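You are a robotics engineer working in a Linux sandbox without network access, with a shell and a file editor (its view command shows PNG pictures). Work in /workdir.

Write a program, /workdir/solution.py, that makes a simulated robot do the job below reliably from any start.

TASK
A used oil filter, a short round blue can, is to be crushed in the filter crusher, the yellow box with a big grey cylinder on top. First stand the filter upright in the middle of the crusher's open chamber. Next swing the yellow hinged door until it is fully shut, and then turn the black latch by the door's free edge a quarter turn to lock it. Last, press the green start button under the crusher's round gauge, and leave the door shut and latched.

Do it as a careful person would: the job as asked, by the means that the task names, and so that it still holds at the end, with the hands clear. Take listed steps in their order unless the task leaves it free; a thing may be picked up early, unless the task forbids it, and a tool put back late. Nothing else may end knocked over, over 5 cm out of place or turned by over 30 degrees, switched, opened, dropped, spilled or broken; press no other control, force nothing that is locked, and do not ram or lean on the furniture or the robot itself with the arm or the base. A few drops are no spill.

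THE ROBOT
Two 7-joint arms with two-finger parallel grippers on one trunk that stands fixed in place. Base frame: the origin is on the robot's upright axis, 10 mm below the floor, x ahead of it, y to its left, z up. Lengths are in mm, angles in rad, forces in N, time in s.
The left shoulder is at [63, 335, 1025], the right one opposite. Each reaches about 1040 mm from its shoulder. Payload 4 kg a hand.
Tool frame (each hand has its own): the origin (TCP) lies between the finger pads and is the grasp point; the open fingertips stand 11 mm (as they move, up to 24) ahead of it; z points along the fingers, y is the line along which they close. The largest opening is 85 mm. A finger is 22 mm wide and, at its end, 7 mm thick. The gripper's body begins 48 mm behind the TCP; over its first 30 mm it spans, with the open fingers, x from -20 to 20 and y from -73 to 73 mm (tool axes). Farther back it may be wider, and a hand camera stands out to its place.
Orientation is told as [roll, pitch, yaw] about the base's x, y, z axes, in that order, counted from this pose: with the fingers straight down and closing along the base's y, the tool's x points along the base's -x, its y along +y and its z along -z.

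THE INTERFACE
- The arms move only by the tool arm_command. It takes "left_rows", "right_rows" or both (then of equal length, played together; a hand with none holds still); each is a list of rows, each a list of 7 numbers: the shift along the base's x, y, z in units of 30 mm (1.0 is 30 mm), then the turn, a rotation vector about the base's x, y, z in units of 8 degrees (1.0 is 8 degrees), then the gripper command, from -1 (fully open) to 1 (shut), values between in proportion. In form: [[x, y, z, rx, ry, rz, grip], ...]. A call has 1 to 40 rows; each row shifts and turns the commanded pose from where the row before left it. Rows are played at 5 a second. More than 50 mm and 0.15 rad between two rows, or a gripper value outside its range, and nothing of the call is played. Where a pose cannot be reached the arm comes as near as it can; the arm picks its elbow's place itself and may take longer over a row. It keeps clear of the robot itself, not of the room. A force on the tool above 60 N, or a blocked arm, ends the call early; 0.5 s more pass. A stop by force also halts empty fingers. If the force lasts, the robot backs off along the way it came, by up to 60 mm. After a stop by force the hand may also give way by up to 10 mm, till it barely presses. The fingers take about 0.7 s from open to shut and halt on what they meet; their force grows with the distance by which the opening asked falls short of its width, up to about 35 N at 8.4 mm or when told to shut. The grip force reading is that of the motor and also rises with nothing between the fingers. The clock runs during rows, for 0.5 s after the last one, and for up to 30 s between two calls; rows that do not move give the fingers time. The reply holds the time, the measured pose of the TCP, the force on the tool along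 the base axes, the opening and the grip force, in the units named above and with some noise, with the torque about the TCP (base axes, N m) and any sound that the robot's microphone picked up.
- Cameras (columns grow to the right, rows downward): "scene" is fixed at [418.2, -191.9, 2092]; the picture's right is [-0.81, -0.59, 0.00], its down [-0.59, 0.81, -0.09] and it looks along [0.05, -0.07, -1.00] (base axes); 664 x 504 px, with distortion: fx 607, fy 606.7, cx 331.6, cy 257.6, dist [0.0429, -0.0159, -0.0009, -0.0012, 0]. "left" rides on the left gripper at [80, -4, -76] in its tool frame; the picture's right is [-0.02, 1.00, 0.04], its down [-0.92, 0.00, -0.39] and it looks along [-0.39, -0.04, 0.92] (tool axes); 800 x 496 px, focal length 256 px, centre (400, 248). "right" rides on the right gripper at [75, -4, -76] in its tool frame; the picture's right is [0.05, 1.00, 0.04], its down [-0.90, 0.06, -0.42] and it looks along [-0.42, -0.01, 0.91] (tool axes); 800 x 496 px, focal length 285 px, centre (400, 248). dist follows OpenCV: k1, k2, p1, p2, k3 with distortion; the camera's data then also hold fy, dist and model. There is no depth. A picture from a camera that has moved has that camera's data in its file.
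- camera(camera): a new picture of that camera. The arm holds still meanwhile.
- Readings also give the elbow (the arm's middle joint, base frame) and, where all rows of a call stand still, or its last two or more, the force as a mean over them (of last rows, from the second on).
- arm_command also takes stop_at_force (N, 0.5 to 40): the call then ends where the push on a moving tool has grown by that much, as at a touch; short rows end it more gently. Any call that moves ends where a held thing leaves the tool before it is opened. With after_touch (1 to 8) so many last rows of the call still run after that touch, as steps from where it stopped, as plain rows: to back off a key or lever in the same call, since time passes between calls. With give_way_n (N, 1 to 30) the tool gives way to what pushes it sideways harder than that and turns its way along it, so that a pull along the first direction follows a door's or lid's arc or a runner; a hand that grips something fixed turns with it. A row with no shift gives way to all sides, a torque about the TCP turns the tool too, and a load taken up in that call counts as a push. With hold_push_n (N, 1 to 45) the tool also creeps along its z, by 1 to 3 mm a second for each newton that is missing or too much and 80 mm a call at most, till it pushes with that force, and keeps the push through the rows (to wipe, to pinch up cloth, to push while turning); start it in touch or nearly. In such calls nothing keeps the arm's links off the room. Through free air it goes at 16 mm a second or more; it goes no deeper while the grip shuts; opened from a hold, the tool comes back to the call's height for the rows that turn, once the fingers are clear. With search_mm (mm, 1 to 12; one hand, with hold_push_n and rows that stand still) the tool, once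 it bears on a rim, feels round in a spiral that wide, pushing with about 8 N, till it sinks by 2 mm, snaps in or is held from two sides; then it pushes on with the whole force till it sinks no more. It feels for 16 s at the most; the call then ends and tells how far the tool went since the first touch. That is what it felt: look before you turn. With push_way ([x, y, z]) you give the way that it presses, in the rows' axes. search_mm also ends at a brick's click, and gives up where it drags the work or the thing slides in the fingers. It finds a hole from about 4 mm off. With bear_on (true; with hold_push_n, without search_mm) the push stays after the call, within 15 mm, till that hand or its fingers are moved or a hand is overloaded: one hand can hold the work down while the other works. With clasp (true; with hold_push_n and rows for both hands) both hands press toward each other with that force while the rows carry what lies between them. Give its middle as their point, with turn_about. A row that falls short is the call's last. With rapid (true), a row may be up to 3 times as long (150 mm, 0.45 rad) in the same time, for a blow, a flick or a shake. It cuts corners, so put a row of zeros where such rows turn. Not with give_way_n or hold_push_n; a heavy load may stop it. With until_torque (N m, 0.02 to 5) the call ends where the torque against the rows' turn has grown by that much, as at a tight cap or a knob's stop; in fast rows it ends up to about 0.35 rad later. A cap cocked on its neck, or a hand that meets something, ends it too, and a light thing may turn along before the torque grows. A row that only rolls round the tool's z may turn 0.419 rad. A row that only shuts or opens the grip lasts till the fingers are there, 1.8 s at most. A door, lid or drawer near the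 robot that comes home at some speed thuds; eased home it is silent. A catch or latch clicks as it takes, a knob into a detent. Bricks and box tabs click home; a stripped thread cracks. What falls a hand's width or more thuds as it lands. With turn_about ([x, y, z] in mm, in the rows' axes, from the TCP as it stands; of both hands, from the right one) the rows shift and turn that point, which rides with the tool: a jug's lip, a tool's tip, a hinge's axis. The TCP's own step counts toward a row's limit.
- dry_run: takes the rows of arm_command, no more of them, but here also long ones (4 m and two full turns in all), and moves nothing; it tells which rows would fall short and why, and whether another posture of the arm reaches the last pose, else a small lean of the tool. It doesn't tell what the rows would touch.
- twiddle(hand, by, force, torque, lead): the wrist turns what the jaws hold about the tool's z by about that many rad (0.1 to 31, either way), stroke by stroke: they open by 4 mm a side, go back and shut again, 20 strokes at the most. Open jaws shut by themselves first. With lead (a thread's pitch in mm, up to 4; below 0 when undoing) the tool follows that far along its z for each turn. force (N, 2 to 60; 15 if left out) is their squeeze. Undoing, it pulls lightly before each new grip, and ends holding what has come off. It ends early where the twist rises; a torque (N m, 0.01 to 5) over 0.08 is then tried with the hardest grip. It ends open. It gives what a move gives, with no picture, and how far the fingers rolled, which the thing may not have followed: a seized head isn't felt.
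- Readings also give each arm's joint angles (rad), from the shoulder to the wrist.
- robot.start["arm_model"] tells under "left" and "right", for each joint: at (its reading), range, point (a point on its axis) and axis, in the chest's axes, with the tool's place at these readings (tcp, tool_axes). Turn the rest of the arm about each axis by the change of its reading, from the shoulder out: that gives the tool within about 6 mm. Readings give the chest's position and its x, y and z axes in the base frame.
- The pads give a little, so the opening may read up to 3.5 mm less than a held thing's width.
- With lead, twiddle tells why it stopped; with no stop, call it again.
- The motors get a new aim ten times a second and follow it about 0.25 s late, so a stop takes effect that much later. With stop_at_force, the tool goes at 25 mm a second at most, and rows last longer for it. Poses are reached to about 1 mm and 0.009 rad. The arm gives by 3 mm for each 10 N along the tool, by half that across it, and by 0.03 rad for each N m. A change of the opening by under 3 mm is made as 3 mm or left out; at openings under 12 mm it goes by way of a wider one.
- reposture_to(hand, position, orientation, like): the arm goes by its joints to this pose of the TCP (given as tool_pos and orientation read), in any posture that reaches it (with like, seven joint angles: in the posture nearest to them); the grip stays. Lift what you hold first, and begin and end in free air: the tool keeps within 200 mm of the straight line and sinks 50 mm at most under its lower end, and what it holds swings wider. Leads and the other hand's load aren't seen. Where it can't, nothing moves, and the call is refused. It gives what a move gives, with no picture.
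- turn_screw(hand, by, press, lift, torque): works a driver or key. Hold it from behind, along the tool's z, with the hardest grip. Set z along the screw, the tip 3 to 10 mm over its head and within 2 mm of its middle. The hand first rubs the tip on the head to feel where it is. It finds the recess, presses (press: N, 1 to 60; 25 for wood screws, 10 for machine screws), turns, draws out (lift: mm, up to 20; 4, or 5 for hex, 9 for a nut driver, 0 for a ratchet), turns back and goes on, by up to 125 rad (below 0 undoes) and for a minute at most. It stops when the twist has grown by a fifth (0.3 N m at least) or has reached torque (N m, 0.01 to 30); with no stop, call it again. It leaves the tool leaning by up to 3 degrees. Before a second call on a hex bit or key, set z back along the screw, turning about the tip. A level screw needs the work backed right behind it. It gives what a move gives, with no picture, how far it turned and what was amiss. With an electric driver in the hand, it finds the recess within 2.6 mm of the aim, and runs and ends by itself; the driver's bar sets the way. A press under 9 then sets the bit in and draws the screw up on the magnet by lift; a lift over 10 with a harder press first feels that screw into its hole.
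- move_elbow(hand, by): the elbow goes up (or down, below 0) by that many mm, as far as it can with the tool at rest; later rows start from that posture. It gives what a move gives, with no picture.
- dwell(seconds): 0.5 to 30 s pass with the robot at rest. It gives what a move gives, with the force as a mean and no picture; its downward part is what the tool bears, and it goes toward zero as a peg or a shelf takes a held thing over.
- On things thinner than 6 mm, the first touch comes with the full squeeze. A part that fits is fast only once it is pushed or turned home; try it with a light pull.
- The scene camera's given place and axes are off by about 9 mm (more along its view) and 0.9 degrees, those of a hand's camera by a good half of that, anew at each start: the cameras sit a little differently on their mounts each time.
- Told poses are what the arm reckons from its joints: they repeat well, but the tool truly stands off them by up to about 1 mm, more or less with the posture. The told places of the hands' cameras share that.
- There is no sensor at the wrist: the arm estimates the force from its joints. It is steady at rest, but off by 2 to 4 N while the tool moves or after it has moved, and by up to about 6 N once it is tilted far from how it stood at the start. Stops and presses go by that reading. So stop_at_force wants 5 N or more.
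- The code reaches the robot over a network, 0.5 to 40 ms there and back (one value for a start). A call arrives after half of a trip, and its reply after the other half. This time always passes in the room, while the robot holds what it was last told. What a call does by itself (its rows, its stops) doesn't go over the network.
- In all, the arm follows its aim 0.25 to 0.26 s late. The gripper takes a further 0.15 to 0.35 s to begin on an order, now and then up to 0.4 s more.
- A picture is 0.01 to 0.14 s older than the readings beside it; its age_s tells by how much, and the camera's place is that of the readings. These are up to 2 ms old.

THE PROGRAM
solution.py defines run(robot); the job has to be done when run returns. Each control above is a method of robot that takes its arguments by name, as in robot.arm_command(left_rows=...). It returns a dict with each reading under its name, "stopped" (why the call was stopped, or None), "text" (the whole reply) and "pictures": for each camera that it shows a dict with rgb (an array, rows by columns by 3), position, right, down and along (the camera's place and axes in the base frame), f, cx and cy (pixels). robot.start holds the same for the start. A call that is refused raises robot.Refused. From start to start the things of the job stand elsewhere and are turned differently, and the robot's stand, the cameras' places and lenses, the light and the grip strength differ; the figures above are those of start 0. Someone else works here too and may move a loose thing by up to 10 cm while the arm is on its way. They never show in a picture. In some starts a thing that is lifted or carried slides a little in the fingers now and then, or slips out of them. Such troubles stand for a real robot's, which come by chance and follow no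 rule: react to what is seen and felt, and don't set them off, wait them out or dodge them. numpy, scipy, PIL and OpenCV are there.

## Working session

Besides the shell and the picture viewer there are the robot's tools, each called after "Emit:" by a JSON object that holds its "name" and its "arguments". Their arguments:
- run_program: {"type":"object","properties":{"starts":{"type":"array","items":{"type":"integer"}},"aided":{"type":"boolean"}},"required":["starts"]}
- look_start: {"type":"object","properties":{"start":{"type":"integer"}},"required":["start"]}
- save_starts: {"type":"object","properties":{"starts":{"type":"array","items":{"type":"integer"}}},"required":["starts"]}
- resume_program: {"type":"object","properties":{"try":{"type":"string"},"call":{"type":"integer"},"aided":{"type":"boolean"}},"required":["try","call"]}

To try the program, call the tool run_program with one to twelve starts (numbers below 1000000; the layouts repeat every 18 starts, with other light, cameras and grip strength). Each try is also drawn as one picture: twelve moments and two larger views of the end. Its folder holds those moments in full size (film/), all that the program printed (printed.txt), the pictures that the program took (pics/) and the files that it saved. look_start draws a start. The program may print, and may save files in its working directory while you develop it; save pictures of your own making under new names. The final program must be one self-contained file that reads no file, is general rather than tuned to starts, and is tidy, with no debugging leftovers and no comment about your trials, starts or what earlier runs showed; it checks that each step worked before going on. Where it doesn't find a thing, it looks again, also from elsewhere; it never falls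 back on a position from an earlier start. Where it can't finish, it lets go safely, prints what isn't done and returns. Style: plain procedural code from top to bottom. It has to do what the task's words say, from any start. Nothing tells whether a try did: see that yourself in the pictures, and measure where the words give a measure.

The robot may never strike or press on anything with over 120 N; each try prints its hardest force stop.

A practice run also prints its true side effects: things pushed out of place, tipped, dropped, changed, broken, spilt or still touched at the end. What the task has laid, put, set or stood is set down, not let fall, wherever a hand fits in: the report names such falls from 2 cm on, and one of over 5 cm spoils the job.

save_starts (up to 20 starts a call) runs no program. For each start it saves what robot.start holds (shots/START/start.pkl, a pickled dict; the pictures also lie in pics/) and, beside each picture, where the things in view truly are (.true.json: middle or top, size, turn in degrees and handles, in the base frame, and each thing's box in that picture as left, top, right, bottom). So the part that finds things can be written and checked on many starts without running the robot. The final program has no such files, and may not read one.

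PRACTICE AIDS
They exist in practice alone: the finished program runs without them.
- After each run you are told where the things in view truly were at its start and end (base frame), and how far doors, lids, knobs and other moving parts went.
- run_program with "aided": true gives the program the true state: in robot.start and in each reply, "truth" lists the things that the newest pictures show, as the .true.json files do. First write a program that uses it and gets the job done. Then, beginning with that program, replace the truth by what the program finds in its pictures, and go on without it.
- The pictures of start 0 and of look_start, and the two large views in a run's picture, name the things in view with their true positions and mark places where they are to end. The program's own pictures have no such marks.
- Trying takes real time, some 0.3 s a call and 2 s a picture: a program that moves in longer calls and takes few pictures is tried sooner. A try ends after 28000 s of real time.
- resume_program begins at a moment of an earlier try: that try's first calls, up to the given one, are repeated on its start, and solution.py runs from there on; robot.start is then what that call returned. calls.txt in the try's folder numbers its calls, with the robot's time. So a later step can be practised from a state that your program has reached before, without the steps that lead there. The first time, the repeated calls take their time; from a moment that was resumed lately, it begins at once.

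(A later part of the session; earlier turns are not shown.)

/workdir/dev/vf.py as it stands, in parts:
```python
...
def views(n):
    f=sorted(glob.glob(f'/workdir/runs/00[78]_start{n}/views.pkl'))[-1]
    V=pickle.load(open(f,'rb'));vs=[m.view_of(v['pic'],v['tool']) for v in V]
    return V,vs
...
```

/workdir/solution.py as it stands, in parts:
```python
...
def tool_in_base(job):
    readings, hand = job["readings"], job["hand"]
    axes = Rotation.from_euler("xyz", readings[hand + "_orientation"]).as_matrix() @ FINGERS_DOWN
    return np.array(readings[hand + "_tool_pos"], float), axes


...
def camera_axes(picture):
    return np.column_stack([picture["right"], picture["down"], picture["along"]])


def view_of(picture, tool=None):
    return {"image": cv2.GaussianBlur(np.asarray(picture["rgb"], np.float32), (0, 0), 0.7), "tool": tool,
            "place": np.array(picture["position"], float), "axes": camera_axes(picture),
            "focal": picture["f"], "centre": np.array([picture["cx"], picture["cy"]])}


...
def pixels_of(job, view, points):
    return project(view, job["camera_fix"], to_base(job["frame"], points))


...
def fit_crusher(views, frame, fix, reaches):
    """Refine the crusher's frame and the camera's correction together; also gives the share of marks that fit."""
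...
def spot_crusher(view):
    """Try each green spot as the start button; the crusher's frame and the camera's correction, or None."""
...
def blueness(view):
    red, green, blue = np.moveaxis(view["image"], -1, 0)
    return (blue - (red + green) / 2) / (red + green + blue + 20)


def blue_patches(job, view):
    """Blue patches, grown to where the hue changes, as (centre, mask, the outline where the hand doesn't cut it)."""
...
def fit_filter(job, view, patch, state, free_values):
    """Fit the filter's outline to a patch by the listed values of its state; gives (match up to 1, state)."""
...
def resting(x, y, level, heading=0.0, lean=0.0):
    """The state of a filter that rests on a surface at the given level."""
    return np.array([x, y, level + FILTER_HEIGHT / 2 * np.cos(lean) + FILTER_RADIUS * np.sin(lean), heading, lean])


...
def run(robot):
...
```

Emit:
{"name": "run_program", "arguments": {"starts": [1008,1009,1010,1011,1012,1013,1014,1015,1016,1017,1018,1019]}}

```text
start 1008: the program ran to its end; ended at 182 s after 82 calls; force stops 0; side effects: none; picture: runs/021_start1008/film.png
truly, at the start (base frame, mm): used oil filter middle [729.0, -311.0, 915.0], turned 131.0 degrees; filter crusher chamber top [891.0, -10.0, 920.0], turned -86.0 degrees; filter crusher door middle [629.0, 104.0, 1012.0], turned to 105.6 degrees (shut 0.0, open 110.0); filter crusher door latch middle [746.0, -148.0, 1111.0], turned to 90.0 degrees (shut 0.0, open 90.0); filter crusher start button middle [776.0, -174.0, 960.0], slid to -0.0 (shut 0.0, open 5.0)
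truly, at the end (base frame, mm): used oil filter middle [894.0, -10.0, 945.0], turned 130.0 degrees; filter crusher chamber top [891.0, -10.0, 920.0], turned -86.0 degrees; filter crusher door middle [759.0, -24.0, 1012.0], turned to -0.0 degrees (shut 0.0, open 110.0); filter crusher door latch middle [745.0, -143.0, 1106.0], turned to -0.0 degrees (shut 0.0, open 90.0); filter crusher start button middle [776.0, -174.0, 960.0], slid to -0.0 (shut 0.0, open 5.0); oil filter crusher gauge needle middle [759.0, -169.0, 1034.0], turned to 0.0 degrees (shut 0.0, open 270.0); crusher ram middle [891.0, -10.0, 1101.0], slid to 0.1 (shut 0.0, open 85.0); filter dome middle [894.0, -10.0, 946.0], slid to 38.0 (shut 0.0, open 38.0); coolant jug middle [491.0, 765.0, 960.0], turned -176.0 degrees
truly, parts that move: filter crusher door turns from 0 (shut) to 110 (open) degrees: 105.6 at the start, 0 to 105.6 on the way, -0 at the end; filter crusher door latch turns from 0 (shut) to 90 (open) degrees: 90 at the start, -0 to 90 on the way, -0 at the end; filter crusher start button slides from 0 (shut) to 5 (open) mm: -0 at the start, -0 to 4.1 on the way, -0 at the end; filter dome slides from 0 (shut) to 38 (open) mm: 0 at the start, 0 to 38 on the way, 38 at the end; crusher ram slides from 0 (shut) to 85 (open) mm: 0.1 at the start, 0.1 to 79.6 on the way, 0.1 at the end; oil filter crusher gauge needle turns from 0 (shut) to 270 (open) degrees: -0 at the start, -0 to 168 on the way, 0 at the end
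Done: the filter is in the chamber, the door is shut and latched, and the crusher was started.

start 1009: the program ran to its end; ended at 208 s after 100 calls; force stops 0; side effects: none; picture: runs/021_start1009/film.png
truly, at the start (base frame, mm): used oil filter middle [577.0, -226.0, 897.0], turned -66.0 degrees; filter crusher chamber top [890.0, -115.0, 902.0], turned -91.0 degrees; filter crusher door middle [638.0, 16.0, 994.0], turned to 102.4 degrees (shut 0.0, open 110.0); filter crusher door latch middle [732.0, -239.0, 1093.0], turned to 90.0 degrees (shut 0.0, open 90.0); filter crusher start button middle [760.0, -267.0, 942.0], slid to -0.0 (shut 0.0, open 5.0); filter dome middle [577.0, -226.0, 936.0], slid to 0.0 (shut 0.0, open 38.0); oil filter crusher gauge needle middle [744.0, -261.0, 1016.0], turned to -0.0 degrees (shut 0.0, open 270.0)
truly, at the end (base frame, mm): used oil filter middle [892.0, -114.0, 927.0], turned -52.0 degrees; filter crusher chamber top [890.0, -115.0, 902.0], turned -91.0 degrees; filter crusher door middle [757.0, -116.0, 994.0], turned to -0.0 degrees (shut 0.0, open 110.0); filter crusher door latch middle [733.0, -234.0, 1088.0], turned to -0.0 degrees (shut 0.0, open 90.0); filter crusher start button middle [760.0, -267.0, 942.0], slid to -0.0 (shut 0.0, open 5.0); oil filter crusher gauge needle middle [744.0, -261.0, 1016.0], turned to 0.0 degrees (shut 0.0, open 270.0); crusher ram middle [890.0, -115.0, 1083.0], slid to 0.1 (shut 0.0, open 85.0); filter dome middle [892.0, -114.0, 928.0], slid to 38.0 (shut 0.0, open 38.0)
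truly, parts that move: filter crusher door turns from 0 (shut) to 110 (open) degrees: 102.4 at the start, -0 to 102.4 on the way, -0 at the end; filter crusher door latch turns from 0 (shut) to 90 (open) degrees: 90 at the start, -0 to 90 on the way, -0 at the end; filter crusher start button slides from 0 (shut) to 5 (open) mm: -0 at the start, -0 to 3.6 on the way, -0 at the end; filter dome slides from 0 (shut) to 38 (open) mm: 0 at the start, 0 to 38 on the way, 38 at the end; oil filter crusher gauge needle turns from 0 (shut) to 270 (open) degrees: -0 at the start, -0 to 168 on the way, 0 at the end; crusher ram slides from 0 (shut) to 85 (open) mm: 0.1 at the start, 0.1 to 79.6 on the way, 0.1 at the end
Done: the filter is in the chamber, the door is shut and latched, and the crusher was started.

start 1010: the program ran to its end; ended at 148 s after 80 calls; force stops 0; side effects: none; picture: runs/021_start1010/film.png
truly, at the start (base frame, mm): used oil filter middle [546.0, -187.0, 912.0], turned -113.0 degrees; filter crusher chamber top [880.0, -48.0, 917.0], turned -86.0 degrees; filter crusher door middle [618.0, 70.0, 1009.0], turned to 108.2 degrees (shut 0.0, open 110.0); filter crusher door latch middle [735.0, -187.0, 1108.0], turned to 90.0 degrees (shut 0.0, open 90.0); filter crusher start button middle [766.0, -213.0, 957.0], slid to -0.0 (shut 0.0, open 5.0); filter dome middle [546.0, -187.0, 951.0], slid to 0.0 (shut 0.0, open 38.0); screenwash jug middle [501.0, 404.0, 957.0], turned -173.0 degrees
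truly, at the end (base frame, mm): used oil filter middle [881.0, -51.0, 942.0], turned -84.0 degrees; filter crusher chamber top [880.0, -48.0, 917.0], turned -86.0 degrees; filter crusher door middle [618.0, 70.0, 1009.0], turned to 108.2 degrees (shut 0.0, open 110.0); filter crusher door latch middle [735.0, -187.0, 1108.0], turned to 90.0 degrees (shut 0.0, open 90.0); filter crusher start button middle [766.0, -213.0, 957.0], slid to -0.0 (shut 0.0, open 5.0); screenwash jug middle [501.0, 404.0, 957.0], turned -173.0 degrees; coolant jug middle [477.0, 709.0, 957.0], turned -176.0 degrees
truly, parts that move: filter crusher door turns from 0 (shut) to 110 (open) degrees: 108.2 at the start, 108.2 to 108.2 on the way, 108.2 at the end; filter crusher door latch turns from 0 (shut) to 90 (open) degrees: 90 at the start, 90 to 90 on the way, 90 at the end; filter crusher start button slides from 0 (shut) to 5 (open) mm: -0 at the start, -0 to -0 on the way, -0 at the end; filter dome slides from 0 (shut) to 38 (open) mm: 0 at the start, 0 to 0 on the way, 0 at the end; oil filter crusher gauge needle turns from 0 (shut) to 270 (open) degrees: -0 at the start, -0 to -0 on the way, -0 at the end; crusher ram slides from 0 (shut) to 85 (open) mm: 0.1 at the start, 0.1 to 0.1 on the way, 0.1 at the end
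Stopped: the filter is nowhere to be seen. Not done: stand the filter in the chamber; shut the door; lock the latch; press the start button; leave the door shut with the hands clear.

start 1011: the program ran to its end; ended at 229 s after 115 calls; force stops 0; side effects: none; picture: runs/021_start1011/film.png
truly, at the start (base frame, mm): used oil filter middle [461.0, -94.0, 903.0], turned 78.0 degrees; filter crusher chamber top [840.0, -128.0, 908.0], turned -92.0 degrees; filter crusher door middle [590.0, -1.0, 1000.0], turned to 97.1 degrees (shut 0.0, open 110.0); filter crusher door latch middle [680.0, -248.0, 1099.0], turned to 90.0 degrees (shut 0.0, open 90.0); filter crusher start button middle [707.0, -277.0, 948.0], slid to -0.0 (shut 0.0, open 5.0); filter dome middle [461.0, -94.0, 942.0], slid to 0.0 (shut 0.0, open 38.0); oil filter crusher gauge needle middle [691.0, -271.0, 1022.0], turned to -0.0 degrees (shut 0.0, open 270.0); crusher ram middle [840.0, -128.0, 1089.0], slid to 0.1 (shut 0.0, open 85.0)
truly, at the end (base frame, mm): used oil filter middle [841.0, -130.0, 933.0], turned 80.0 degrees; filter crusher chamber top [840.0, -128.0, 908.0], turned -92.0 degrees; filter crusher door middle [707.0, -126.0, 1000.0], turned to -0.0 degrees (shut 0.0, open 110.0); filter crusher door latch middle [680.0, -243.0, 1094.0], turned to -0.0 degrees (shut 0.0, open 90.0); filter crusher start button middle [707.0, -277.0, 948.0], slid to -0.0 (shut 0.0, open 5.0); oil filter crusher gauge needle middle [691.0, -271.0, 1022.0], turned to 0.0 degrees (shut 0.0, open 270.0); crusher ram middle [840.0, -128.0, 1089.0], slid to 0.1 (shut 0.0, open 85.0); filter dome middle [841.0, -130.0, 934.0], slid to 38.0 (shut 0.0, open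 38.0)
truly, parts that move: filter crusher door turns from 0 (shut) to 110 (open) degrees: 97.1 at the start, -0 to 97.1 on the way, -0 at the end; filter crusher door latch turns from 0 (shut) to 90 (open) degrees: 90 at the start, -0 to 90 on the way, -0 at the end; filter crusher start button slides from 0 (shut) to 5 (open) mm: -0 at the start, -0 to 4.9 on the way, -0 at the end; filter dome slides from 0 (shut) to 38 (open) mm: 0 at the start, 0 to 38 on the way, 38 at the end; oil filter crusher gauge needle turns from 0 (shut) to 270 (open) degrees: -0 at the start, -0 to 168 on the way, 0 at the end; crusher ram slides from 0 (shut) to 85 (open) mm: 0.1 at the start, 0.1 to 79.6 on the way, 0.1 at the end
Done: the filter is in the chamber, the door is shut and latched, and the crusher was started.

start 1012: the program ran to its end; ended at 183 s after 85 calls; force stops 0; side effects: none; picture: runs/021_start1012/film.png
truly, at the start (base frame, mm): used oil filter middle [514.0, -207.0, 900.0], turned 110.0 degrees; filter crusher chamber top [866.0, -82.0, 905.0], turned -89.0 degrees; filter crusher door middle [610.0, 46.0, 998.0], turned to 105.2 degrees (shut 0.0, open 110.0); filter crusher door latch middle [713.0, -211.0, 1096.0], turned to 90.0 degrees (shut 0.0, open 90.0); filter crusher start button middle [742.0, -239.0, 945.0], slid to -0.0 (shut 0.0, open 5.0); filter dome middle [514.0, -207.0, 939.0], slid to 0.0 (shut 0.0, open 38.0); oil filter crusher gauge needle middle [725.0, -233.0, 1019.0], turned to -0.0 degrees (shut 0.0, open 270.0)
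truly, at the end (base frame, mm): used oil filter middle [865.0, -80.0, 930.0], turned 140.0 degrees; filter crusher chamber top [866.0, -82.0, 905.0], turned -89.0 degrees; filter crusher door middle [733.0, -88.0, 998.0], turned to -0.0 degrees (shut 0.0, open 110.0); filter crusher door latch middle [713.0, -206.0, 1091.0], turned to -0.0 degrees (shut 0.0, open 90.0); filter crusher start button middle [742.0, -239.0, 945.0], slid to -0.0 (shut 0.0, open 5.0); oil filter crusher gauge needle middle [725.0, -233.0, 1019.0], turned to 0.0 degrees (shut 0.0, open 270.0); crusher ram middle [866.0, -82.0, 1086.0], slid to 0.1 (shut 0.0, open 85.0); filter dome middle [865.0, -80.0, 931.0], slid to 38.0 (shut 0.0, open 38.0)
truly, parts that move: filter crusher door turns from 0 (shut) to 110 (open) degrees: 105.2 at the start, -0 to 105.2 on the way, -0 at the end; filter crusher door latch turns from 0 (shut) to 90 (open) degrees: 90 at the start, -0 to 90 on the way, -0 at the end; filter crusher start button slides from 0 (shut) to 5 (open) mm: -0 at the start, -0 to 4.8 on the way, -0 at the end; filter dome slides from 0 (shut) to 38 (open) mm: 0 at the start, 0 to 38 on the way, 38 at the end; oil filter crusher gauge needle turns from 0 (shut) to 270 (open) degrees: -0 at the start, -0 to 168 on the way, 0 at the end; crusher ram slides from 0 (shut) to 85 (open) mm: 0.1 at the start, 0.1 to 79.6 on the way, 0.1 at the end
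Done: the filter is in the chamber, the door is shut and latched, and the crusher was started.

start 1013: the program ran to its end; ended at 188 s after 88 calls; force stops 0; side effects: none; picture: runs/021_start1013/film.png
truly, at the start (base frame, mm): used oil filter middle [510.0, 38.0, 906.0], turned -163.0 degrees; filter crusher chamber top [875.0, -35.0, 911.0], turned -88.0 degrees; filter crusher door middle [619.0, 96.0, 1003.0], turned to 108.7 degrees (shut 0.0, open 110.0); filter crusher door latch middle [723.0, -167.0, 1102.0], turned to 90.0 degrees (shut 0.0, open 90.0); filter crusher start button middle [753.0, -194.0, 951.0], slid to -0.0 (shut 0.0, open 5.0); filter dome middle [510.0, 38.0, 945.0], slid to 0.0 (shut 0.0, open 38.0); oil filter crusher gauge needle middle [736.0, -189.0, 1025.0], turned to -0.0 degrees (shut 0.0, open 270.0)
truly, at the end (base frame, mm): used oil filter middle [876.0, -35.0, 936.0], turned -163.0 degrees; filter crusher chamber top [875.0, -35.0, 911.0], turned -88.0 degrees; filter crusher door middle [742.0, -43.0, 1003.0], turned to -0.0 degrees (shut 0.0, open 110.0); filter crusher door latch middle [723.0, -162.0, 1097.0], turned to -0.0 degrees (shut 0.0, open 90.0); filter crusher start button middle [753.0, -194.0, 951.0], slid to -0.0 (shut 0.0, open 5.0); oil filter crusher gauge needle middle [736.0, -189.0, 1025.0], turned to 0.0 degrees (shut 0.0, open 270.0); crusher ram middle [875.0, -35.0, 1092.0], slid to 0.1 (shut 0.0, open 85.0); filter dome middle [876.0, -35.0, 937.0], slid to 38.0 (shut 0.0, open 38.0)
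truly, parts that move: filter crusher door turns from 0 (shut) to 110 (open) degrees: 108.7 at the start, 0 to 108.7 on the way, -0 at the end; filter crusher door latch turns from 0 (shut) to 90 (open) degrees: 90 at the start, -0 to 90 on the way, -0 at the end; filter crusher start button slides from 0 (shut) to 5 (open) mm: -0 at the start, -0 to 4.9 on the way, -0 at the end; filter dome slides from 0 (shut) to 38 (open) mm: 0 at the start, 0 to 38 on the way, 38 at the end; oil filter crusher gauge needle turns from 0 (shut) to 270 (open) degrees: -0 at the start, -0 to 168 on the way, 0 at the end; crusher ram slides from 0 (shut) to 85 (open) mm: 0.1 at the start, 0.1 to 79.6 on the way, 0.1 at the end
Done: the filter is in the chamber, the door is shut and latched, and the crusher was started.

start 1014: the program ran to its end; ended at 192 s after 88 calls; force stops 0; side effects: none; picture: runs/021_start1014/film.png
truly, at the start (base frame, mm): used oil filter middle [450.0, -216.0, 915.0], turned 0.0 degrees; filter crusher chamber top [822.0, -174.0, 920.0], turned -96.0 degrees; filter crusher door middle [581.0, -34.0, 1012.0], turned to 95.0 degrees (shut 0.0, open 110.0); filter crusher door latch middle [653.0, -283.0, 1111.0], turned to 90.0 degrees (shut 0.0, open 90.0); filter crusher start button middle [678.0, -314.0, 960.0], slid to -0.0 (shut 0.0, open 5.0); filter dome middle [450.0, -216.0, 954.0], slid to 0.0 (shut 0.0, open 38.0); oil filter crusher gauge needle middle [662.0, -306.0, 1034.0], turned to -0.0 degrees (shut 0.0, open 270.0); crusher ram middle [822.0, -174.0, 1101.0], slid to 0.1 (shut 0.0, open 85.0)
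truly, at the end (base frame, mm): used oil filter middle [823.0, -175.0, 945.0], turned 29.0 degrees; filter crusher chamber top [822.0, -174.0, 920.0], turned -96.0 degrees; filter crusher door middle [689.0, -163.0, 1012.0], turned to -0.0 degrees (shut 0.0, open 110.0); filter crusher door latch middle [653.0, -278.0, 1106.0], turned to -0.0 degrees (shut 0.0, open 90.0); filter crusher start button middle [678.0, -314.0, 960.0], slid to -0.0 (shut 0.0, open 5.0); oil filter crusher gauge needle middle [662.0, -306.0, 1034.0], turned to 0.0 degrees (shut 0.0, open 270.0); crusher ram middle [822.0, -174.0, 1101.0], slid to 0.1 (shut 0.0, open 85.0); filter dome middle [823.0, -175.0, 946.0], slid to 38.0 (shut 0.0, open 38.0)
truly, parts that move: filter crusher door turns from 0 (shut) to 110 (open) degrees: 95 at the start, -0 to 95 on the way, -0 at the end; filter crusher door latch turns from 0 (shut) to 90 (open) degrees: 90 at the start, -0 to 90 on the way, -0 at the end; filter crusher start button slides from 0 (shut) to 5 (open) mm: -0 at the start, -0 to 3 on the way, -0 at the end; filter dome slides from 0 (shut) to 38 (open) mm: 0 at the start, 0 to 38 on the way, 38 at the end; oil filter crusher gauge needle turns from 0 (shut) to 270 (open) degrees: -0 at the start, -0 to 168 on the way, 0 at the end; crusher ram slides from 0 (shut) to 85 (open) mm: 0.1 at the start, 0.1 to 79.6 on the way, 0.1 at the end
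Done: the filter is in the chamber, the door is shut and latched, and the crusher was started.

start 1015: the program ran to its end; ended at 172 s after 81 calls; force stops 0; side effects: none; picture: runs/021_start1015/film.png
truly, at the start (base frame, mm): used oil filter middle [326.0, -541.0, 896.0], turned -124.0 degrees; filter crusher chamber top [495.0, -774.0, 901.0], turned -140.0 degrees; filter crusher door middle [416.0, -507.0, 994.0], turned to 95.6 degrees (shut 0.0, open 110.0); filter crusher door latch middle [298.0, -738.0, 1093.0], turned to 90.0 degrees (shut 0.0, open 90.0); filter crusher start button middle [295.0, -778.0, 941.0], slid to -0.0 (shut 0.0, open 5.0); filter dome middle [326.0, -541.0, 936.0], slid to 0.0 (shut 0.0, open 38.0); oil filter crusher gauge needle middle [289.0, -762.0, 1015.0], turned to -0.0 degrees (shut 0.0, open 270.0); crusher ram middle [495.0, -774.0, 1083.0], slid to 0.1 (shut 0.0, open 85.0)
truly, at the end (base frame, mm): used oil filter middle [494.0, -775.0, 926.0], turned 171.0 degrees; filter crusher door middle [406.0, -676.0, 994.0], turned to -0.0 degrees (shut 0.0, open 110.0); filter crusher door latch middle [302.0, -735.0, 1087.0], turned to -0.0 degrees (shut 0.0, open 90.0); filter crusher start button middle [295.0, -778.0, 941.0], slid to -0.0 (shut 0.0, open 5.0); oil filter crusher gauge needle middle [289.0, -762.0, 1015.0], turned to 0.0 degrees (shut 0.0, open 270.0); filter dome middle [494.0, -775.0, 928.0], slid to 38.0 (shut 0.0, open 38.0)
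truly, parts that move: filter crusher door turns from 0 (shut) to 110 (open) degrees: 95.6 at the start, -0 to 95.6 on the way, -0 at the end; filter crusher door latch turns from 0 (shut) to 90 (open) degrees: 90 at the start, -0 to 90 on the way, -0 at the end; filter crusher start button slides from 0 (shut) to 5 (open) mm: -0 at the start, -0 to 5 on the way, -0 at the end; filter dome slides from 0 (shut) to 38 (open) mm: 0 at the start, 0 to 38 on the way, 38 at the end; oil filter crusher gauge needle turns from 0 (shut) to 270 (open) degrees: -0 at the start, -0 to 165.7 on the way, 0 at the end; crusher ram slides from 0 (shut) to 85 (open) mm: 0.1 at the start, 0.1 to 64.3 on the way, 64.3 at the end
Done: the filter is in the chamber, the door is shut and latched, and the crusher was started.

start 1016: the program ran to its end; ended at 192 s after 87 calls; force stops 0; side effects: none; picture: runs/021_start1016/film.png
truly, at the start (base frame, mm): used oil filter middle [490.0, 138.0, 901.0], turned -132.0 degrees; filter crusher chamber top [881.0, -25.0, 906.0], turned -87.0 degrees; filter crusher door middle [619.0, 82.0, 998.0], turned to 100.0 degrees (shut 0.0, open 110.0); filter crusher door latch middle [733.0, -161.0, 1097.0], turned to 90.0 degrees (shut 0.0, open 90.0); filter crusher start button middle [763.0, -187.0, 946.0], slid to -0.0 (shut 0.0, open 5.0); filter dome middle [490.0, 138.0, 940.0], slid to 0.0 (shut 0.0, open 38.0)
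truly, at the end (base frame, mm): used oil filter middle [884.0, -25.0, 931.0], turned -132.0 degrees; filter crusher chamber top [881.0, -25.0, 906.0], turned -87.0 degrees; filter crusher door middle [748.0, -37.0, 998.0], turned to -0.0 degrees (shut 0.0, open 110.0); filter crusher door latch middle [733.0, -156.0, 1092.0], turned to -0.0 degrees (shut 0.0, open 90.0); filter crusher start button middle [763.0, -187.0, 946.0], slid to -0.0 (shut 0.0, open 5.0); oil filter crusher gauge needle middle [747.0, -182.0, 1020.0], turned to 0.0 degrees (shut 0.0, open 270.0); filter dome middle [884.0, -25.0, 932.0], slid to 38.0 (shut 0.0, open 38.0); screenwash jug middle [472.0, 627.0, 946.0], turned 158.0 degrees
truly, parts that move: filter crusher door turns from 0 (shut) to 110 (open) degrees: 100 at the start, -0 to 100 on the way, -0 at the end; filter crusher door latch turns from 0 (shut) to 90 (open) degrees: 90 at the start, -0 to 90 on the way, -0 at the end; filter crusher start button slides from 0 (shut) to 5 (open) mm: -0 at the start, -0 to 5 on the way, -0 at the end; filter dome slides from 0 (shut) to 38 (open) mm: 0 at the start, 0 to 38 on the way, 38 at the end; oil filter crusher gauge needle turns from 0 (shut) to 270 (open) degrees: -0 at the start, -0 to 168 on the way, 0 at the end; crusher ram slides from 0 (shut) to 85 (open) mm: 0.1 at the start, 0.1 to 79.6 on the way, 0.1 at the end
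Done: the filter is in the chamber, the door is shut and latched, and the crusher was started.

start 1017: the program ran to its end; ended at 184 s after 84 calls; force stops 0; side effects: none; picture: runs/021_start1017/film.png
truly, at the start (base frame, mm): used oil filter middle [536.0, -337.0, 912.0], turned 154.0 degrees; filter crusher chamber top [870.0, -127.0, 917.0], turned -91.0 degrees; filter crusher door middle [617.0, -6.0, 1010.0], turned to 96.7 degrees (shut 0.0, open 110.0); filter crusher door latch middle [712.0, -251.0, 1108.0], turned to 90.0 degrees (shut 0.0, open 90.0); filter crusher start button middle [740.0, -279.0, 957.0], slid to -0.0 (shut 0.0, open 5.0); filter dome middle [536.0, -337.0, 951.0], slid to 0.0 (shut 0.0, open 38.0); oil filter crusher gauge needle middle [724.0, -273.0, 1031.0], turned to -0.0 degrees (shut 0.0, open 270.0); crusher ram middle [870.0, -127.0, 1098.0], slid to 0.1 (shut 0.0, open 85.0)
truly, at the end (base frame, mm): used oil filter middle [869.0, -128.0, 942.0], turned -167.0 degrees; filter crusher chamber top [870.0, -127.0, 917.0], turned -91.0 degrees; filter crusher door middle [737.0, -128.0, 1010.0], turned to -0.0 degrees (shut 0.0, open 110.0); filter crusher door latch middle [712.0, -245.0, 1103.0], turned to -0.0 degrees (shut 0.0, open 90.0); filter crusher start button middle [740.0, -279.0, 957.0], slid to -0.0 (shut 0.0, open 5.0); oil filter crusher gauge needle middle [724.0, -273.0, 1031.0], turned to 0.0 degrees (shut 0.0, open 270.0); crusher ram middle [870.0, -127.0, 1098.0], slid to 0.1 (shut 0.0, open 85.0); filter dome middle [869.0, -128.0, 943.0], slid to 38.0 (shut 0.0, open 38.0)
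truly, parts that move: filter crusher door turns from 0 (shut) to 110 (open) degrees: 96.7 at the start, -0 to 96.7 on the way, -0 at the end; filter crusher door latch turns from 0 (shut) to 90 (open) degrees: 90 at the start, -0 to 90 on the way, -0 at the end; filter crusher start button slides from 0 (shut) to 5 (open) mm: -0 at the start, -0 to 5 on the way, -0 at the end; filter dome slides from 0 (shut) to 38 (open) mm: 0 at the start, 0 to 38 on the way, 38 at the end; oil filter crusher gauge needle turns from 0 (shut) to 270 (open) degrees: -0 at the start, -0 to 168 on the way, 0 at the end; crusher ram slides from 0 (shut) to 85 (open) mm: 0.1 at the start, 0.1 to 79.6 on the way, 0.1 at the end
Done: the filter is in the chamber, the door is shut and latched, and the crusher was started.

start 1018: the program ran to its end; ended at 190 s after 94 calls; force stops 0; side effects: none; picture: runs/021_start1018/film.png
truly, at the start (base frame, mm): used oil filter middle [645.0, -119.0, 900.0], turned -61.0 degrees; filter crusher chamber top [924.0, -33.0, 905.0], turned -85.0 degrees; filter crusher door middle [659.0, 54.0, 997.0], turned to 94.4 degrees (shut 0.0, open 110.0); filter crusher door latch middle [780.0, -174.0, 1096.0], turned to 90.0 degrees (shut 0.0, open 90.0); filter crusher start button middle [811.0, -199.0, 945.0], slid to -0.0 (shut 0.0, open 5.0); filter dome middle [645.0, -119.0, 939.0], slid to 0.0 (shut 0.0, open 38.0)
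truly, at the end (base frame, mm): used oil filter middle [925.0, -33.0, 930.0], turned -61.0 degrees; filter crusher chamber top [924.0, -33.0, 905.0], turned -85.0 degrees; filter crusher door middle [791.0, -49.0, 997.0], turned to -0.0 degrees (shut 0.0, open 110.0); filter crusher door latch middle [780.0, -168.0, 1091.0], turned to 0.9 degrees (shut 0.0, open 90.0); filter crusher start button middle [811.0, -199.0, 945.0], slid to -0.0 (shut 0.0, open 5.0); oil filter crusher gauge needle middle [794.0, -194.0, 1019.0], turned to 0.0 degrees (shut 0.0, open 270.0); filter dome middle [925.0, -33.0, 931.0], slid to 38.0 (shut 0.0, open 38.0)
truly, parts that move: filter crusher door turns from 0 (shut) to 110 (open) degrees: 94.4 at the start, -0 to 94.4 on the way, -0 at the end; filter crusher door latch turns from 0 (shut) to 90 (open) degrees: 90 at the start, 0.9 to 90 on the way, 0.9 at the end; filter crusher start button slides from 0 (shut) to 5 (open) mm: -0 at the start, -0 to 5 on the way, -0 at the end; filter dome slides from 0 (shut) to 38 (open) mm: 0 at the start, 0 to 38 on the way, 38 at the end; oil filter crusher gauge needle turns from 0 (shut) to 270 (open) degrees: -0 at the start, -0 to 168 on the way, 0 at the end; crusher ram slides from 0 (shut) to 85 (open) mm: 0.1 at the start, 0.1 to 79.6 on the way, 0.1 at the end
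Done: the filter is in the chamber, the door is shut and latched, and the crusher was started.

start 1019: the program ran to its end; ended at 167 s after 77 calls; force stops 0; side effects: none; picture: runs/021_start1019/film.png
truly, at the start (base frame, mm): used oil filter middle [561.0, -274.0, 895.0], turned -29.0 degrees; filter crusher chamber top [855.0, -116.0, 900.0], turned -92.0 degrees; filter crusher door middle [604.0, 8.0, 993.0], turned to 95.9 degrees (shut 0.0, open 110.0); filter crusher door latch middle [694.0, -237.0, 1091.0], turned to 90.0 degrees (shut 0.0, open 90.0); filter crusher start button middle [722.0, -266.0, 940.0], slid to -0.0 (shut 0.0, open 5.0); filter dome middle [561.0, -274.0, 934.0], slid to 0.0 (shut 0.0, open 38.0); oil filter crusher gauge needle middle [706.0, -259.0, 1014.0], turned to -0.0 degrees (shut 0.0, open 270.0)
truly, at the end (base frame, mm): used oil filter middle [855.0, -116.0, 925.0], turned 1.0 degrees; filter crusher chamber top [855.0, -116.0, 900.0], turned -92.0 degrees; filter crusher door middle [722.0, -115.0, 993.0], turned to -0.0 degrees (shut 0.0, open 110.0); filter crusher door latch middle [695.0, -231.0, 1086.0], turned to -0.0 degrees (shut 0.0, open 90.0); filter crusher start button middle [722.0, -266.0, 940.0], slid to -0.0 (shut 0.0, open 5.0); oil filter crusher gauge needle middle [706.0, -259.0, 1014.0], turned to 0.0 degrees (shut 0.0, open 270.0); crusher ram middle [855.0, -116.0, 1081.0], slid to 0.1 (shut 0.0, open 85.0); filter dome middle [855.0, -116.0, 926.0], slid to 38.0 (shut 0.0, open 38.0)
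truly, parts that move: filter crusher door turns from 0 (shut) to 110 (open) degrees: 95.9 at the start, -0 to 95.9 on the way, -0 at the end; filter crusher door latch turns from 0 (shut) to 90 (open) degrees: 90 at the start, -0 to 90 on the way, -0 at the end; filter crusher start button slides from 0 (shut) to 5 (open) mm: -0 at the start, -0 to 3.9 on the way, -0 at the end; filter dome slides from 0 (shut) to 38 (open) mm: 0 at the start, 0 to 38 on the way, 38 at the end; oil filter crusher gauge needle turns from 0 (shut) to 270 (open) degrees: -0 at the start, -0 to 168 on the way, 0 at the end; crusher ram slides from 0 (shut) to 85 (open) mm: 0.1 at the start, 0.1 to 79.6 on the way, 0.1 at the end
Done: the filter is in the chamber, the door is shut and latched, and the crusher was started.
```

```bash
cd /workdir && ls runs/021_start1010/pics | grep png; python3 - <<'EOF'
import cv2,glob,numpy as np
f=sorted(glob.glob('runs/021_start1010/pics/*right.png'))
print(len(f))
ims=[cv2.imread(x) for x in f]
sel=[3,5,8,9,10,12]
ims=[ims[i] for i in sel]; print([f[i] for i in sel])
cv2.imwrite('/tmp/m.png',np.vstack([np.hstack(ims[i:i+2]) for i in (0,2,4)]))
EOF
cat dev/vall.sh; ls dev
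```

```text
000_left.png
000_right.png
000_scene.png
014_right.png
020_right.png
028_right.png
036_right.png
045_right.png
049_right.png
056_right.png
064_right.png
067_right.png
073_right.png
078_right.png
087_right.png
093_right.png
096_right.png
101_right.png
16
['runs/021_start1010/pics/028_right.png', 'runs/021_start1010/pics/045_right.png', 'runs/021_start1010/pics/064_right.png', 'runs/021_start1010/pics/067_right.png', 'runs/021_start1010/pics/073_right.png', 'runs/021_start1010/pics/087_right.png']
#!/bin/sh
cd /workdir/dev; export OMP_NUM_THREADS=1; python3 vall.py 0 & python3 vall.py 1; wait
python3 - <<'F'
import pickle,numpy as np
np.set_printoptions(precision=2,suppress=True,linewidth=200)
R=sorted(pickle.load(open('/tmp/vall0.pkl','rb'))+pickle.load(open('/tmp/vall1.pkl','rb')),key=lambda r:r[0])
for name,f in (('bench',lambda r:r[4][4]<.3 and r[4][2]<30),('chamber',lambda r:r[4][2]>30),('lying',lambda r:r[4][4]>.3)):
    G=[r for r in R if f(r) and r[1]>.9];S=[r for r in G if r[3] is not None]
    print(name,len(G),len(S),'match',np.percentile([r[2] for r in S],[0,10,50]),'err',np.percentile([np.hypot(*r[3][:2]) for r in S],[50,90,100]),'bias',np.median([r[3][:2] for r in S],0),'t',np.max([r[5] for r in G]).round(1))
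for r in R:
    if (r[3] is None and r[1]>.7) or (r[3] is not None and (np.hypot(*r[3][:2])>4.5 or r[3][2]>10 or (r[2]<.55 and r[1]>.9))):print(' ',r[0],'vis %.2f match %.2f'%r[1:3],r[3])
F
base.py
both.sh
c4.npy
c5.npy
c6.npy
ctl.py
dims.py
fake.py
fit.pkl
fit2.pkl
grid.py
lg.sh
log.py
modes.py
plan.py
rect.py
rings.py
sfm.py
sub.py
t1.py
t2.py
t3.py
t4.py
t5.py
t6.py
t7.py
tail_drop.py
tail_exp.py
tail_full.py
tail_survey.py
v.py
vall.py
vall.sh
vf.py
vf2.py
vf3.py
vl.py
vz.py
```

View /tmp/m.png

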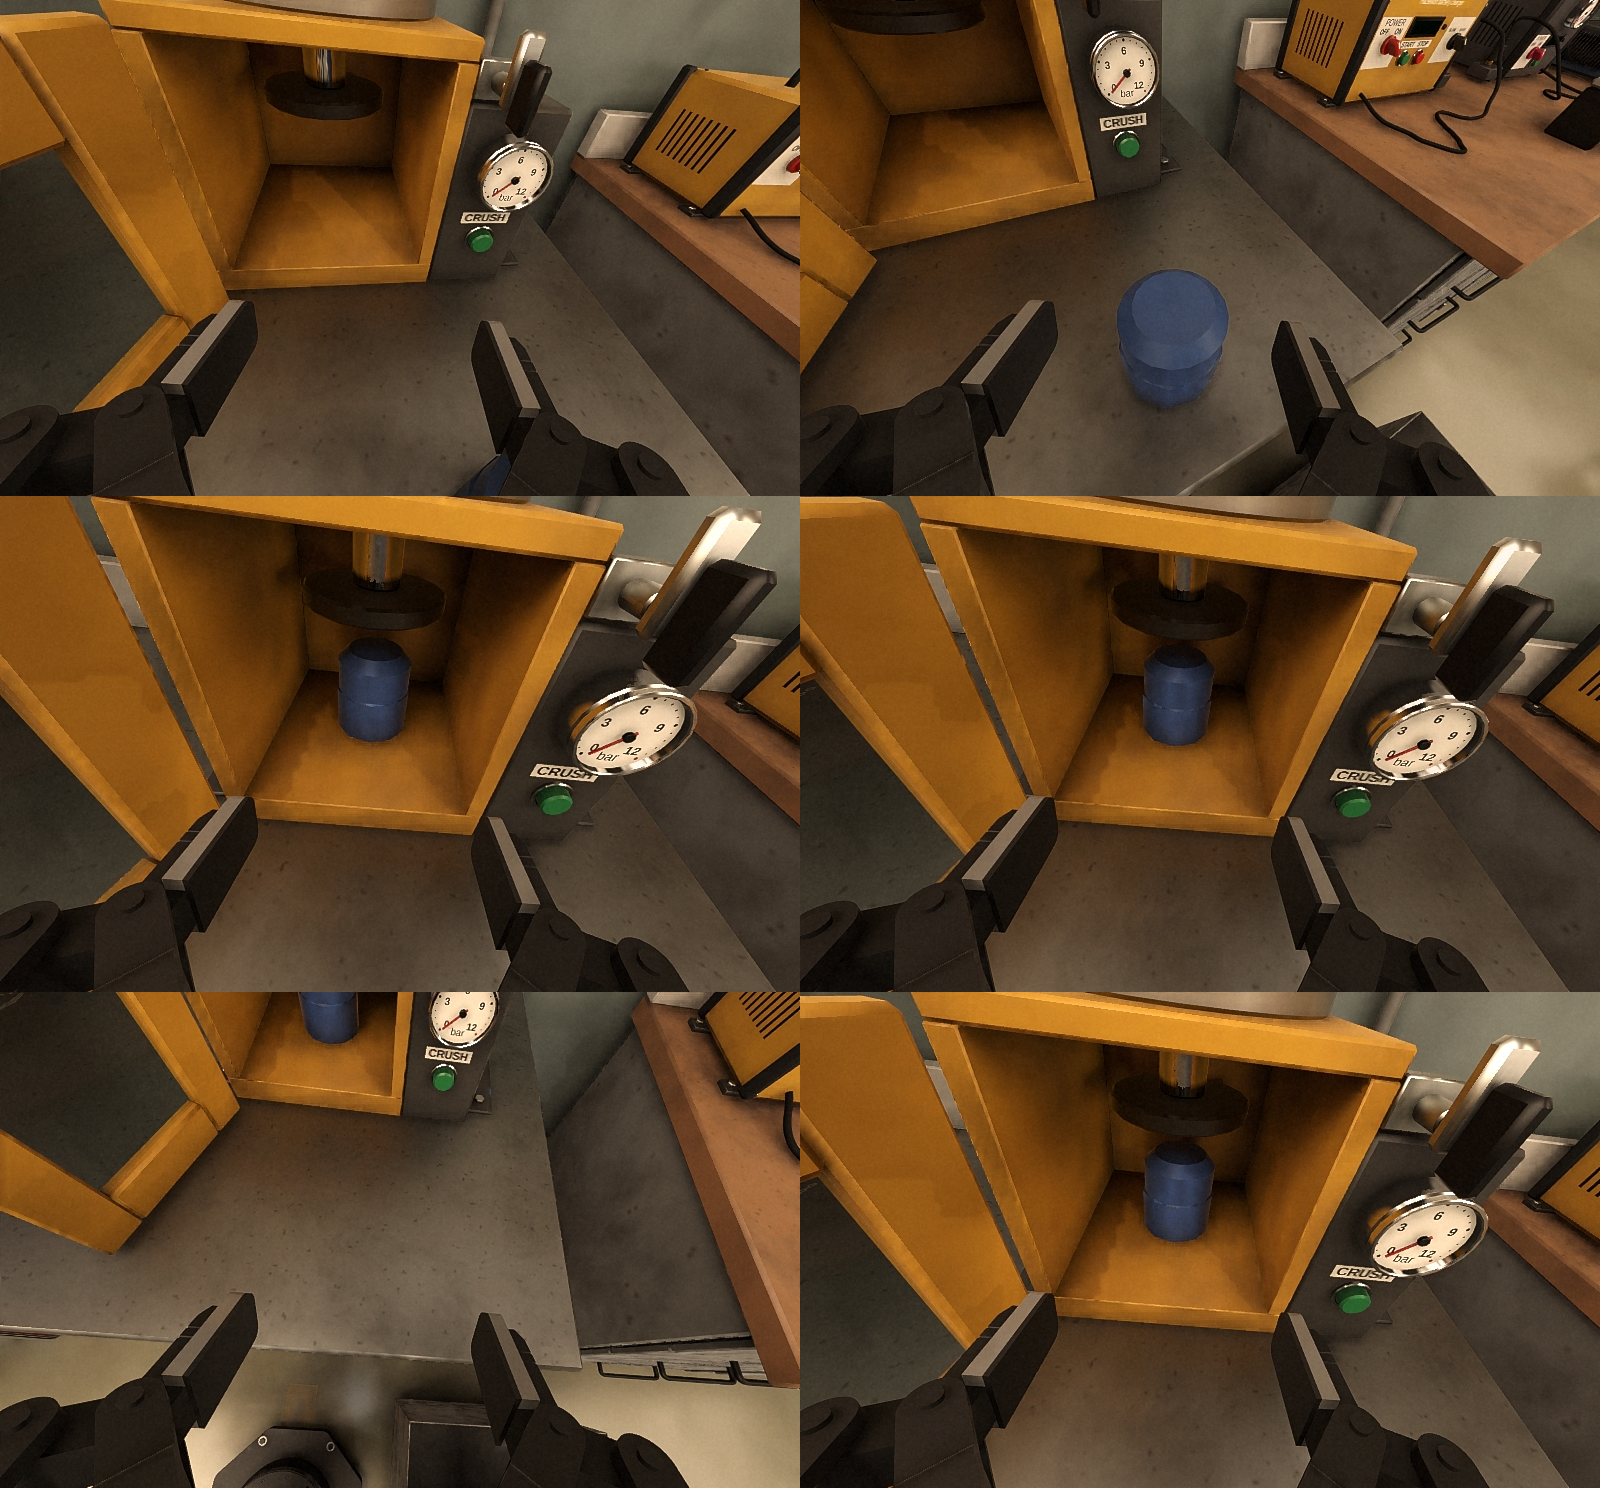

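```bash
cd /workdir && cat dev/vall.py; cat runs/021_start1010/pics/064_right.json; echo; cat runs/021_start1010/pics/000_right.json; ls runs/021_start1010; head -5 runs/021_start1010/calls.txt; ls runs | wc -l; sed -n 1,60p dev/log.py
```

```text
from vl import *
import time
def allviews(pat='0[01][0-9]_start*'):
    for f in sorted(glob.glob(f'/workdir/runs/{pat}/views.pkl')):
        r=f.split('/')[-2]
        if r[:3]<'007' or r[:3]=='009':continue
        Vs=pickle.load(open(f,'rb'))
        if r[:3]<'009':
            j=job_of(int(r.split('start')[1]))[0]
        for k,V in enumerate(Vs):
            T=V['truth']
            if 'used oil filter' not in T or 'filter dome' not in T or T['filter crusher door']['now']<45 or (r in('013_start0','014_start10','015_start10','015_start7') and k>14):continue
            job=j if r[:3]<'009' else dict(frame=Vs[-1]['frame'],camera_fix=Vs[-1]['fix'],door=V['door'],found=True)
            st=tstate(V,job);tcp=m.from_base(job['frame'],V['tool'][0])
            if np.linalg.norm(tcp-st[:3])<30:continue
            v=m.view_of(V['pic'],V['tool']);vis=m.sample(m.unhidden(v,job['camera_fix']),m.pixels_of(job,v,m.filter_points(st))).mean()
            yield f'{r}.{k}',job,v,st,vis
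if __name__=='__main__':
    R=[]
    for i,(a,job,v,st,vis) in enumerate(allviews()):
        if i%2!=int(sys.argv[1]):continue
        fits=[];ff=m.fit_filter
        def w(*x):
            r=ff(*x);fits.append(r);return r
        m.fit_filter=w;t=time.time();s=m.see_filter(job,[v],0.3);t=time.time()-t;m.fit_filter=ff
        if s is None: R.append((a,vis,0,None,st,t));continue
        match=[f[0] for f in fits if f[1] is s][0]
        ax=lambda s:m.Rotation.from_euler('ZY',s[3:]).apply([0,0,1])
        R.append((a,vis,match,np.r_[s[:2]-st[:2],np.degrees(np.arccos(np.clip(ax(s)@ax(st),-1,1)))],st,t))
    pickle.dump(R,open(f'/tmp/vall{sys.argv[1]}.pkl','wb'))
{"position": [610.8, -90.7, 1132.0], "right": [0.098, -0.9884, 0.1163], "down": [-0.6494, -0.152, -0.7451], "along": [0.7541, -0.0025, -0.6568], "f": 297.7, "cx": 400.0, "cy": 248.0, "age_s": 0.091}
{"position": [243.6, -184.2, 1289.9], "right": [-0.116, 0.9932, 0.0067], "down": [0.8886, 0.1008, 0.4473], "along": [0.4436, 0.0578, -0.8943], "f": 297.7, "cx": 400.0, "cy": 248.0, "age_s": 0.08}calls.txt
film
film.png
pics
printed.txt
solution.py
1 2.2 s reposture_to
2 4.2 s reposture_to
3 6.1 s reposture_to
4 8.1 s reposture_to
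5 10.7 s reposture_to
86


import pickle as _pk, time as _tm
np.set_printoptions(precision=1, suppress=True, linewidth=200)
_V = []
_J = {}
def _wrap(name, after):
    f = globals()[name]
    def g(*a, **k):
        r = f(*a, **k)
        after(r, *a, **k)
        return r
    globals()[name] = g
def _truth(job):
    T = _J.setdefault('T', {})
    for t in job['readings'].get('truth') or []: T[t['name']] = t
    return T
def _look(job):
    _J['job'] = job
    keep(job, job["robot"].dwell(seconds=0.6))
    r = job["robot"].camera(camera=job["hand"]); pic = r["pictures"][job["hand"]]
    if 'truth' in r: job['readings']['truth'] = r['truth']
    _V.append(dict(pic=pic, tool=tool_in_base(job), frame=job['frame'].copy(), fix=job['camera_fix'].copy(), door=job['door'], truth=dict(_truth(job)), clock=job['readings']['clock']))
    print('  look', len(_V) - 1, 't', job['readings']['clock'], pose_now(job) / [1, 1, 1, DEG, DEG, DEG], 'q', joints_now(job))
    return view_of(pic, tool_in_base(job))
look = _look
def _keep(r, job, reply):
    _truth(job)
    ex = [l for l in reply['text'].split('\n') if not l.startswith(('left_', 'right_', 'chest', 'clock', 'stops so far')) and 'joints allow' not in l]
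    if ex: print('  !!', reply.get('clock'), [e[:160] for e in ex])
_wrap('keep', _keep)
_wrap('travel', lambda r, job, goal: (None if r and np.abs(joints_now(job) - goal).max() < .1 else print('  travel', r, joints_now(job) - goal)))
def _save():
    _pk.dump(_V, open('views.pkl', 'wb'))
_D = np.array([1, 1, 1, DEG, DEG, DEG])
def _state(job):
    T = _truth(job); h = job['hand']; R = job['readings']
    s = 't %.1f %s w %.1f F %s M %s' % (R['clock'], pose_now(job) / _D, width_now(job), np.array(R[h + '_ft_force']) @ turn_z(job['frame'][3]), np.array(R[h + '_ft_torque']) @ turn_z(job['frame'][3]))
    if 'used oil filter' in T: s += ' | filter %s' % from_base(job['frame'], np.array(T['used oil filter']['centre']))
    for k, n in (('door', 'filter crusher door'), ('latch', 'filter crusher door latch'), ('btn', 'filter crusher start button'), ('ndl', 'oil filter crusher gauge needle'), ('ram', 'crusher ram')):
        if n in T: s += ' %s %.1f' % (k, T[n]['now'])
    return s
_wrap('play', lambda r, job, rows, **k: print('  play', len(rows), {a: b for a, b in k.items() if 'rows' not in a}, r, _state(job)))
_wrap('look', lambda r, job: print('     ', _state(job).partition('|')[2]))
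_wrap('see_filter', lambda r, job, *a: print('  seen', r))
_wrap('fit_filter', lambda r, job, v, p, s, f: print('     fit %.2f' % r[0], r[1]) if r[0] > .3 and len(f) != 3 else None)
def _newjob(robot):
    start = robot.start
    return {"robot": robot, "model": start["arm_model"], "readings": dict(start), "dice": np.random.default_rng(0),
           "hand": None, "found": False, "door": 100 * DEG,
           "free_above": min(start["left_tool_pos"][2], start["right_tool_pos"][2]) - 55}
```

Emit:
{"name": "save_starts", "arguments": {"starts": [1008,1009,1010,1011,1012,1013,1014,1015,1016,1017,1018,1019]}}

```text
shots/1008: start.pkl, pics/000_scene.true.json, pics/000_right.true.json, pics/000_left.true.json
shots/1009: start.pkl, pics/000_scene.true.json, pics/000_right.true.json, pics/000_left.true.json
shots/1010: start.pkl, pics/000_scene.true.json, pics/000_right.true.json, pics/000_left.true.json
shots/1011: start.pkl, pics/000_scene.true.json, pics/000_right.true.json, pics/000_left.true.json
shots/1012: start.pkl, pics/000_scene.true.json, pics/000_right.true.json, pics/000_left.true.json
shots/1013: start.pkl, pics/000_scene.true.json, pics/000_right.true.json, pics/000_left.true.json
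shots/1014: start.pkl, pics/000_scene.true.json, pics/000_right.true.json, pics/000_left.true.json
shots/1015: start.pkl, pics/000_scene.true.json, pics/000_right.true.json, pics/000_left.true.json
shots/1016: start.pkl, pics/000_scene.true.json, pics/000_right.true.json, pics/000_left.true.json
shots/1017: start.pkl, pics/000_scene.true.json, pics/000_right.true.json, pics/000_left.true.json
shots/1018: start.pkl, pics/000_scene.true.json, pics/000_right.true.json, pics/000_left.true.json
shots/1019: start.pkl, pics/000_scene.true.json, pics/000_right.true.json, pics/000_left.true.json
```

```bash
cd /workdir && cat dev/vl.py; cat > dev/off.py <<'EOF'
# views of a run without logging, rebuilt from its pictures and the saved start
import sys,glob,json,pickle,os,cv2,numpy as np,importlib.util
np.set_printoptions(precision=2,suppress=True,linewidth=200)
def load(path='/workdir/solution.py'):
    s=importlib.util.spec_from_file_location('m',path);m=importlib.util.module_from_spec(s);s.loader.exec_module(m);return m
def raw(m,run):
    f=f'/workdir/runs/{run}/views.pkl'
    if os.path.exists(f):return [(V['pic'],V['tool']) for V in pickle.load(open(f,'rb'))]
    S=pickle.load(open(f'/workdir/shots/{run.split("start")[1]}/start.pkl','rb'))
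    p,A=m.tool_in_base({'readings':S,'hand':'right'});P=S['pictures']['right']
    mp,mA=(np.array(P['position'])-p)@A,A.T@m.camera_axes(P);out=[]
    for f in sorted(glob.glob(f'/workdir/runs/{run}/pics/*_right.png'))[1:]:
        pic=json.load(open(f[:-4]+'.json'));pic['rgb']=cv2.imread(f)[...,::-1]
        A=m.camera_axes(pic)@mA.T;out.append((pic,(np.array(pic['position'])-A@mp,A)))
    return out
def job_from(m,views):
    fr,fx=m.spot_crusher(views[0])
    for k in (2,3,4):fr,fx,q=m.fit_crusher(views[:k],fr,fx,(6,3,2))
    return dict(frame=fr,camera_fix=fx,found=True,fit=q)
EOF
cd dev; python3 - <<'EOF'
from off import *
m=load();R=raw(m,'021_start1010');V=[m.view_of(*r) for r in R];job=job_from(m,V);print(job)
out=[]
for k in (7,8):
    v=V[k];ps=m.blue_patches(job,v)
    im=v['image'];b=m.blueness(v)
    print([m.fit_filter(job,v,p,m.resting(0,0,0),[0,1]) for p in ps])
    c=m.pixels_of(job,v,np.array([[0,0,45.]]))[0].astype(int)
    print(im[c[1]-55:c[1]+55:8,c[0]].round(),b[c[1]-55:c[1]+55:8,c[0]])
    sl=np.s_[c[1]-80:c[1]+80,c[0]-60:c[0]+60]
    d=np.array(R[k][0]['rgb']).copy()
    for p in ps:
        for q in p[2].round().astype(int):d[q[1],q[0]]=(0,255,0)
    hues=(128+600*(im-im.mean(-1,keepdims=True))/(im.sum(-1,keepdims=True)+40)).clip(0,255).astype(np.uint8)
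    mk=np.dstack([((b>.09)&(im[...,2]>1.35*im[...,0]))*255]*3).astype(np.uint8)
    out.append(np.hstack([d[sl],hues[sl],mk[sl]]))
cv2.imwrite('/tmp/m.png',cv2.resize(np.vstack(out)[...,::-1],None,fx=3,fy=3,interpolation=0))
EOF
```

```text
from vz import *
def tstate(V,job):
    T=V['truth'];a,b=[m.from_base(job['frame'],np.array(T[k]['centre'])) for k in('used oil filter','filter dome')];d=(b-a)/np.linalg.norm(b-a)
    return np.r_[a+20*d,np.arctan2(d[1],d[0]),np.arccos(d[2])]
if __name__=='__main__':
  ims=[]
  for a in sys.argv[1:]:
    V,v,job=get(a);st=tstate(V,job)
    px=m.pixels_of(job,v,m.filter_points(st));c=(px.max(0)+px.min(0))/2;r=np.ptp(px,axis=0).max()*.65;S=200/r
    M=np.array([[S,0,200-S*c[0]],[0,S,200-S*c[1]]])
    im=cv2.warpAffine(v['image'],M,(400,400),flags=cv2.INTER_CUBIC)
    im=(255*(np.clip(im,0,255)/255)**.6).astype(np.uint8)
    print(a,st)
    for patch in m.blue_patches(job,v):
        for p in patch[2]: cv2.circle(im,tuple(((p-c)*S+200).astype(int).tolist()),1,(255,0,0),-1)
        for flip in (0,np.pi):
            f=m.fit_filter(job,v,patch,np.r_[st[:2],7.5,st[3]+flip,np.pi/2],[0,1,3]);print('    %.2f'%f[0],f[1],end='')
        print()
    cv2.polylines(im,[cv2.convexHull(((px-c)*S+200).astype(np.int32))],True,(0,255,0))
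    cv2.putText(im,a,(5,20),0,.6,(255,255,255),1);ims+=[im]
  while len(ims)%4:ims.append(ims[0]*0)
  cv2.imwrite('/tmp/m.png',np.vstack([np.hstack(ims[i:i+4]) for i in range(0,len(ims),4)])[...,::-1])
{'frame': array([881.73, -49.14, 919.15,   0.08]), 'camera_fix': array([-3.1 , -0.5 , -1.14, -0.01, -0.  ,  0.01]), 'found': True, 'fit': np.float64(0.8016304347826086)}
[(np.float64(0.34723350924774554), array([ 5.19, -4.08, 45.  ,  0.  ,  0.  ]))]
[[ 34.  16.   2.]
 [ 17.  10.   6.]
 [ 18.  17.  17.]
 [ 22.  22.  30.]
 [ 60.  63.  80.]
 [ 68.  74.  92.]
 [ 51.  59.  79.]
 [ 51.  60.  81.]
 [ 52.  61.  83.]
 [ 91.  99. 120.]
 [ 55.  62.  84.]
 [ 50.  55.  74.]
 [ 50.  56.  72.]
 [ 48.  50.  60.]] [-0.32 -0.15 -0.    0.08  0.08  0.08  0.11  0.12  0.12  0.07  0.12  0.11  0.1   0.06]
[(np.float64(0.41133457085132347), array([ 1.51, -1.53, 45.  ,  0.  ,  0.  ]))]
[[29. 18. 11.]
 [19. 11.  5.]
 [16. 10. 11.]
 [21. 19. 27.]
 [52. 57. 73.]
 [67. 73. 94.]
 [48. 57. 79.]
 [48. 57. 78.]
 [49. 58. 79.]
 [74. 80. 98.]
 [51. 59. 84.]
 [54. 61. 82.]
 [56. 62. 80.]
 [48. 49. 62.]] [-0.16 -0.19 -0.04  0.08  0.1   0.09  0.13  0.13  0.12  0.08  0.13  0.11  0.1   0.08]
```

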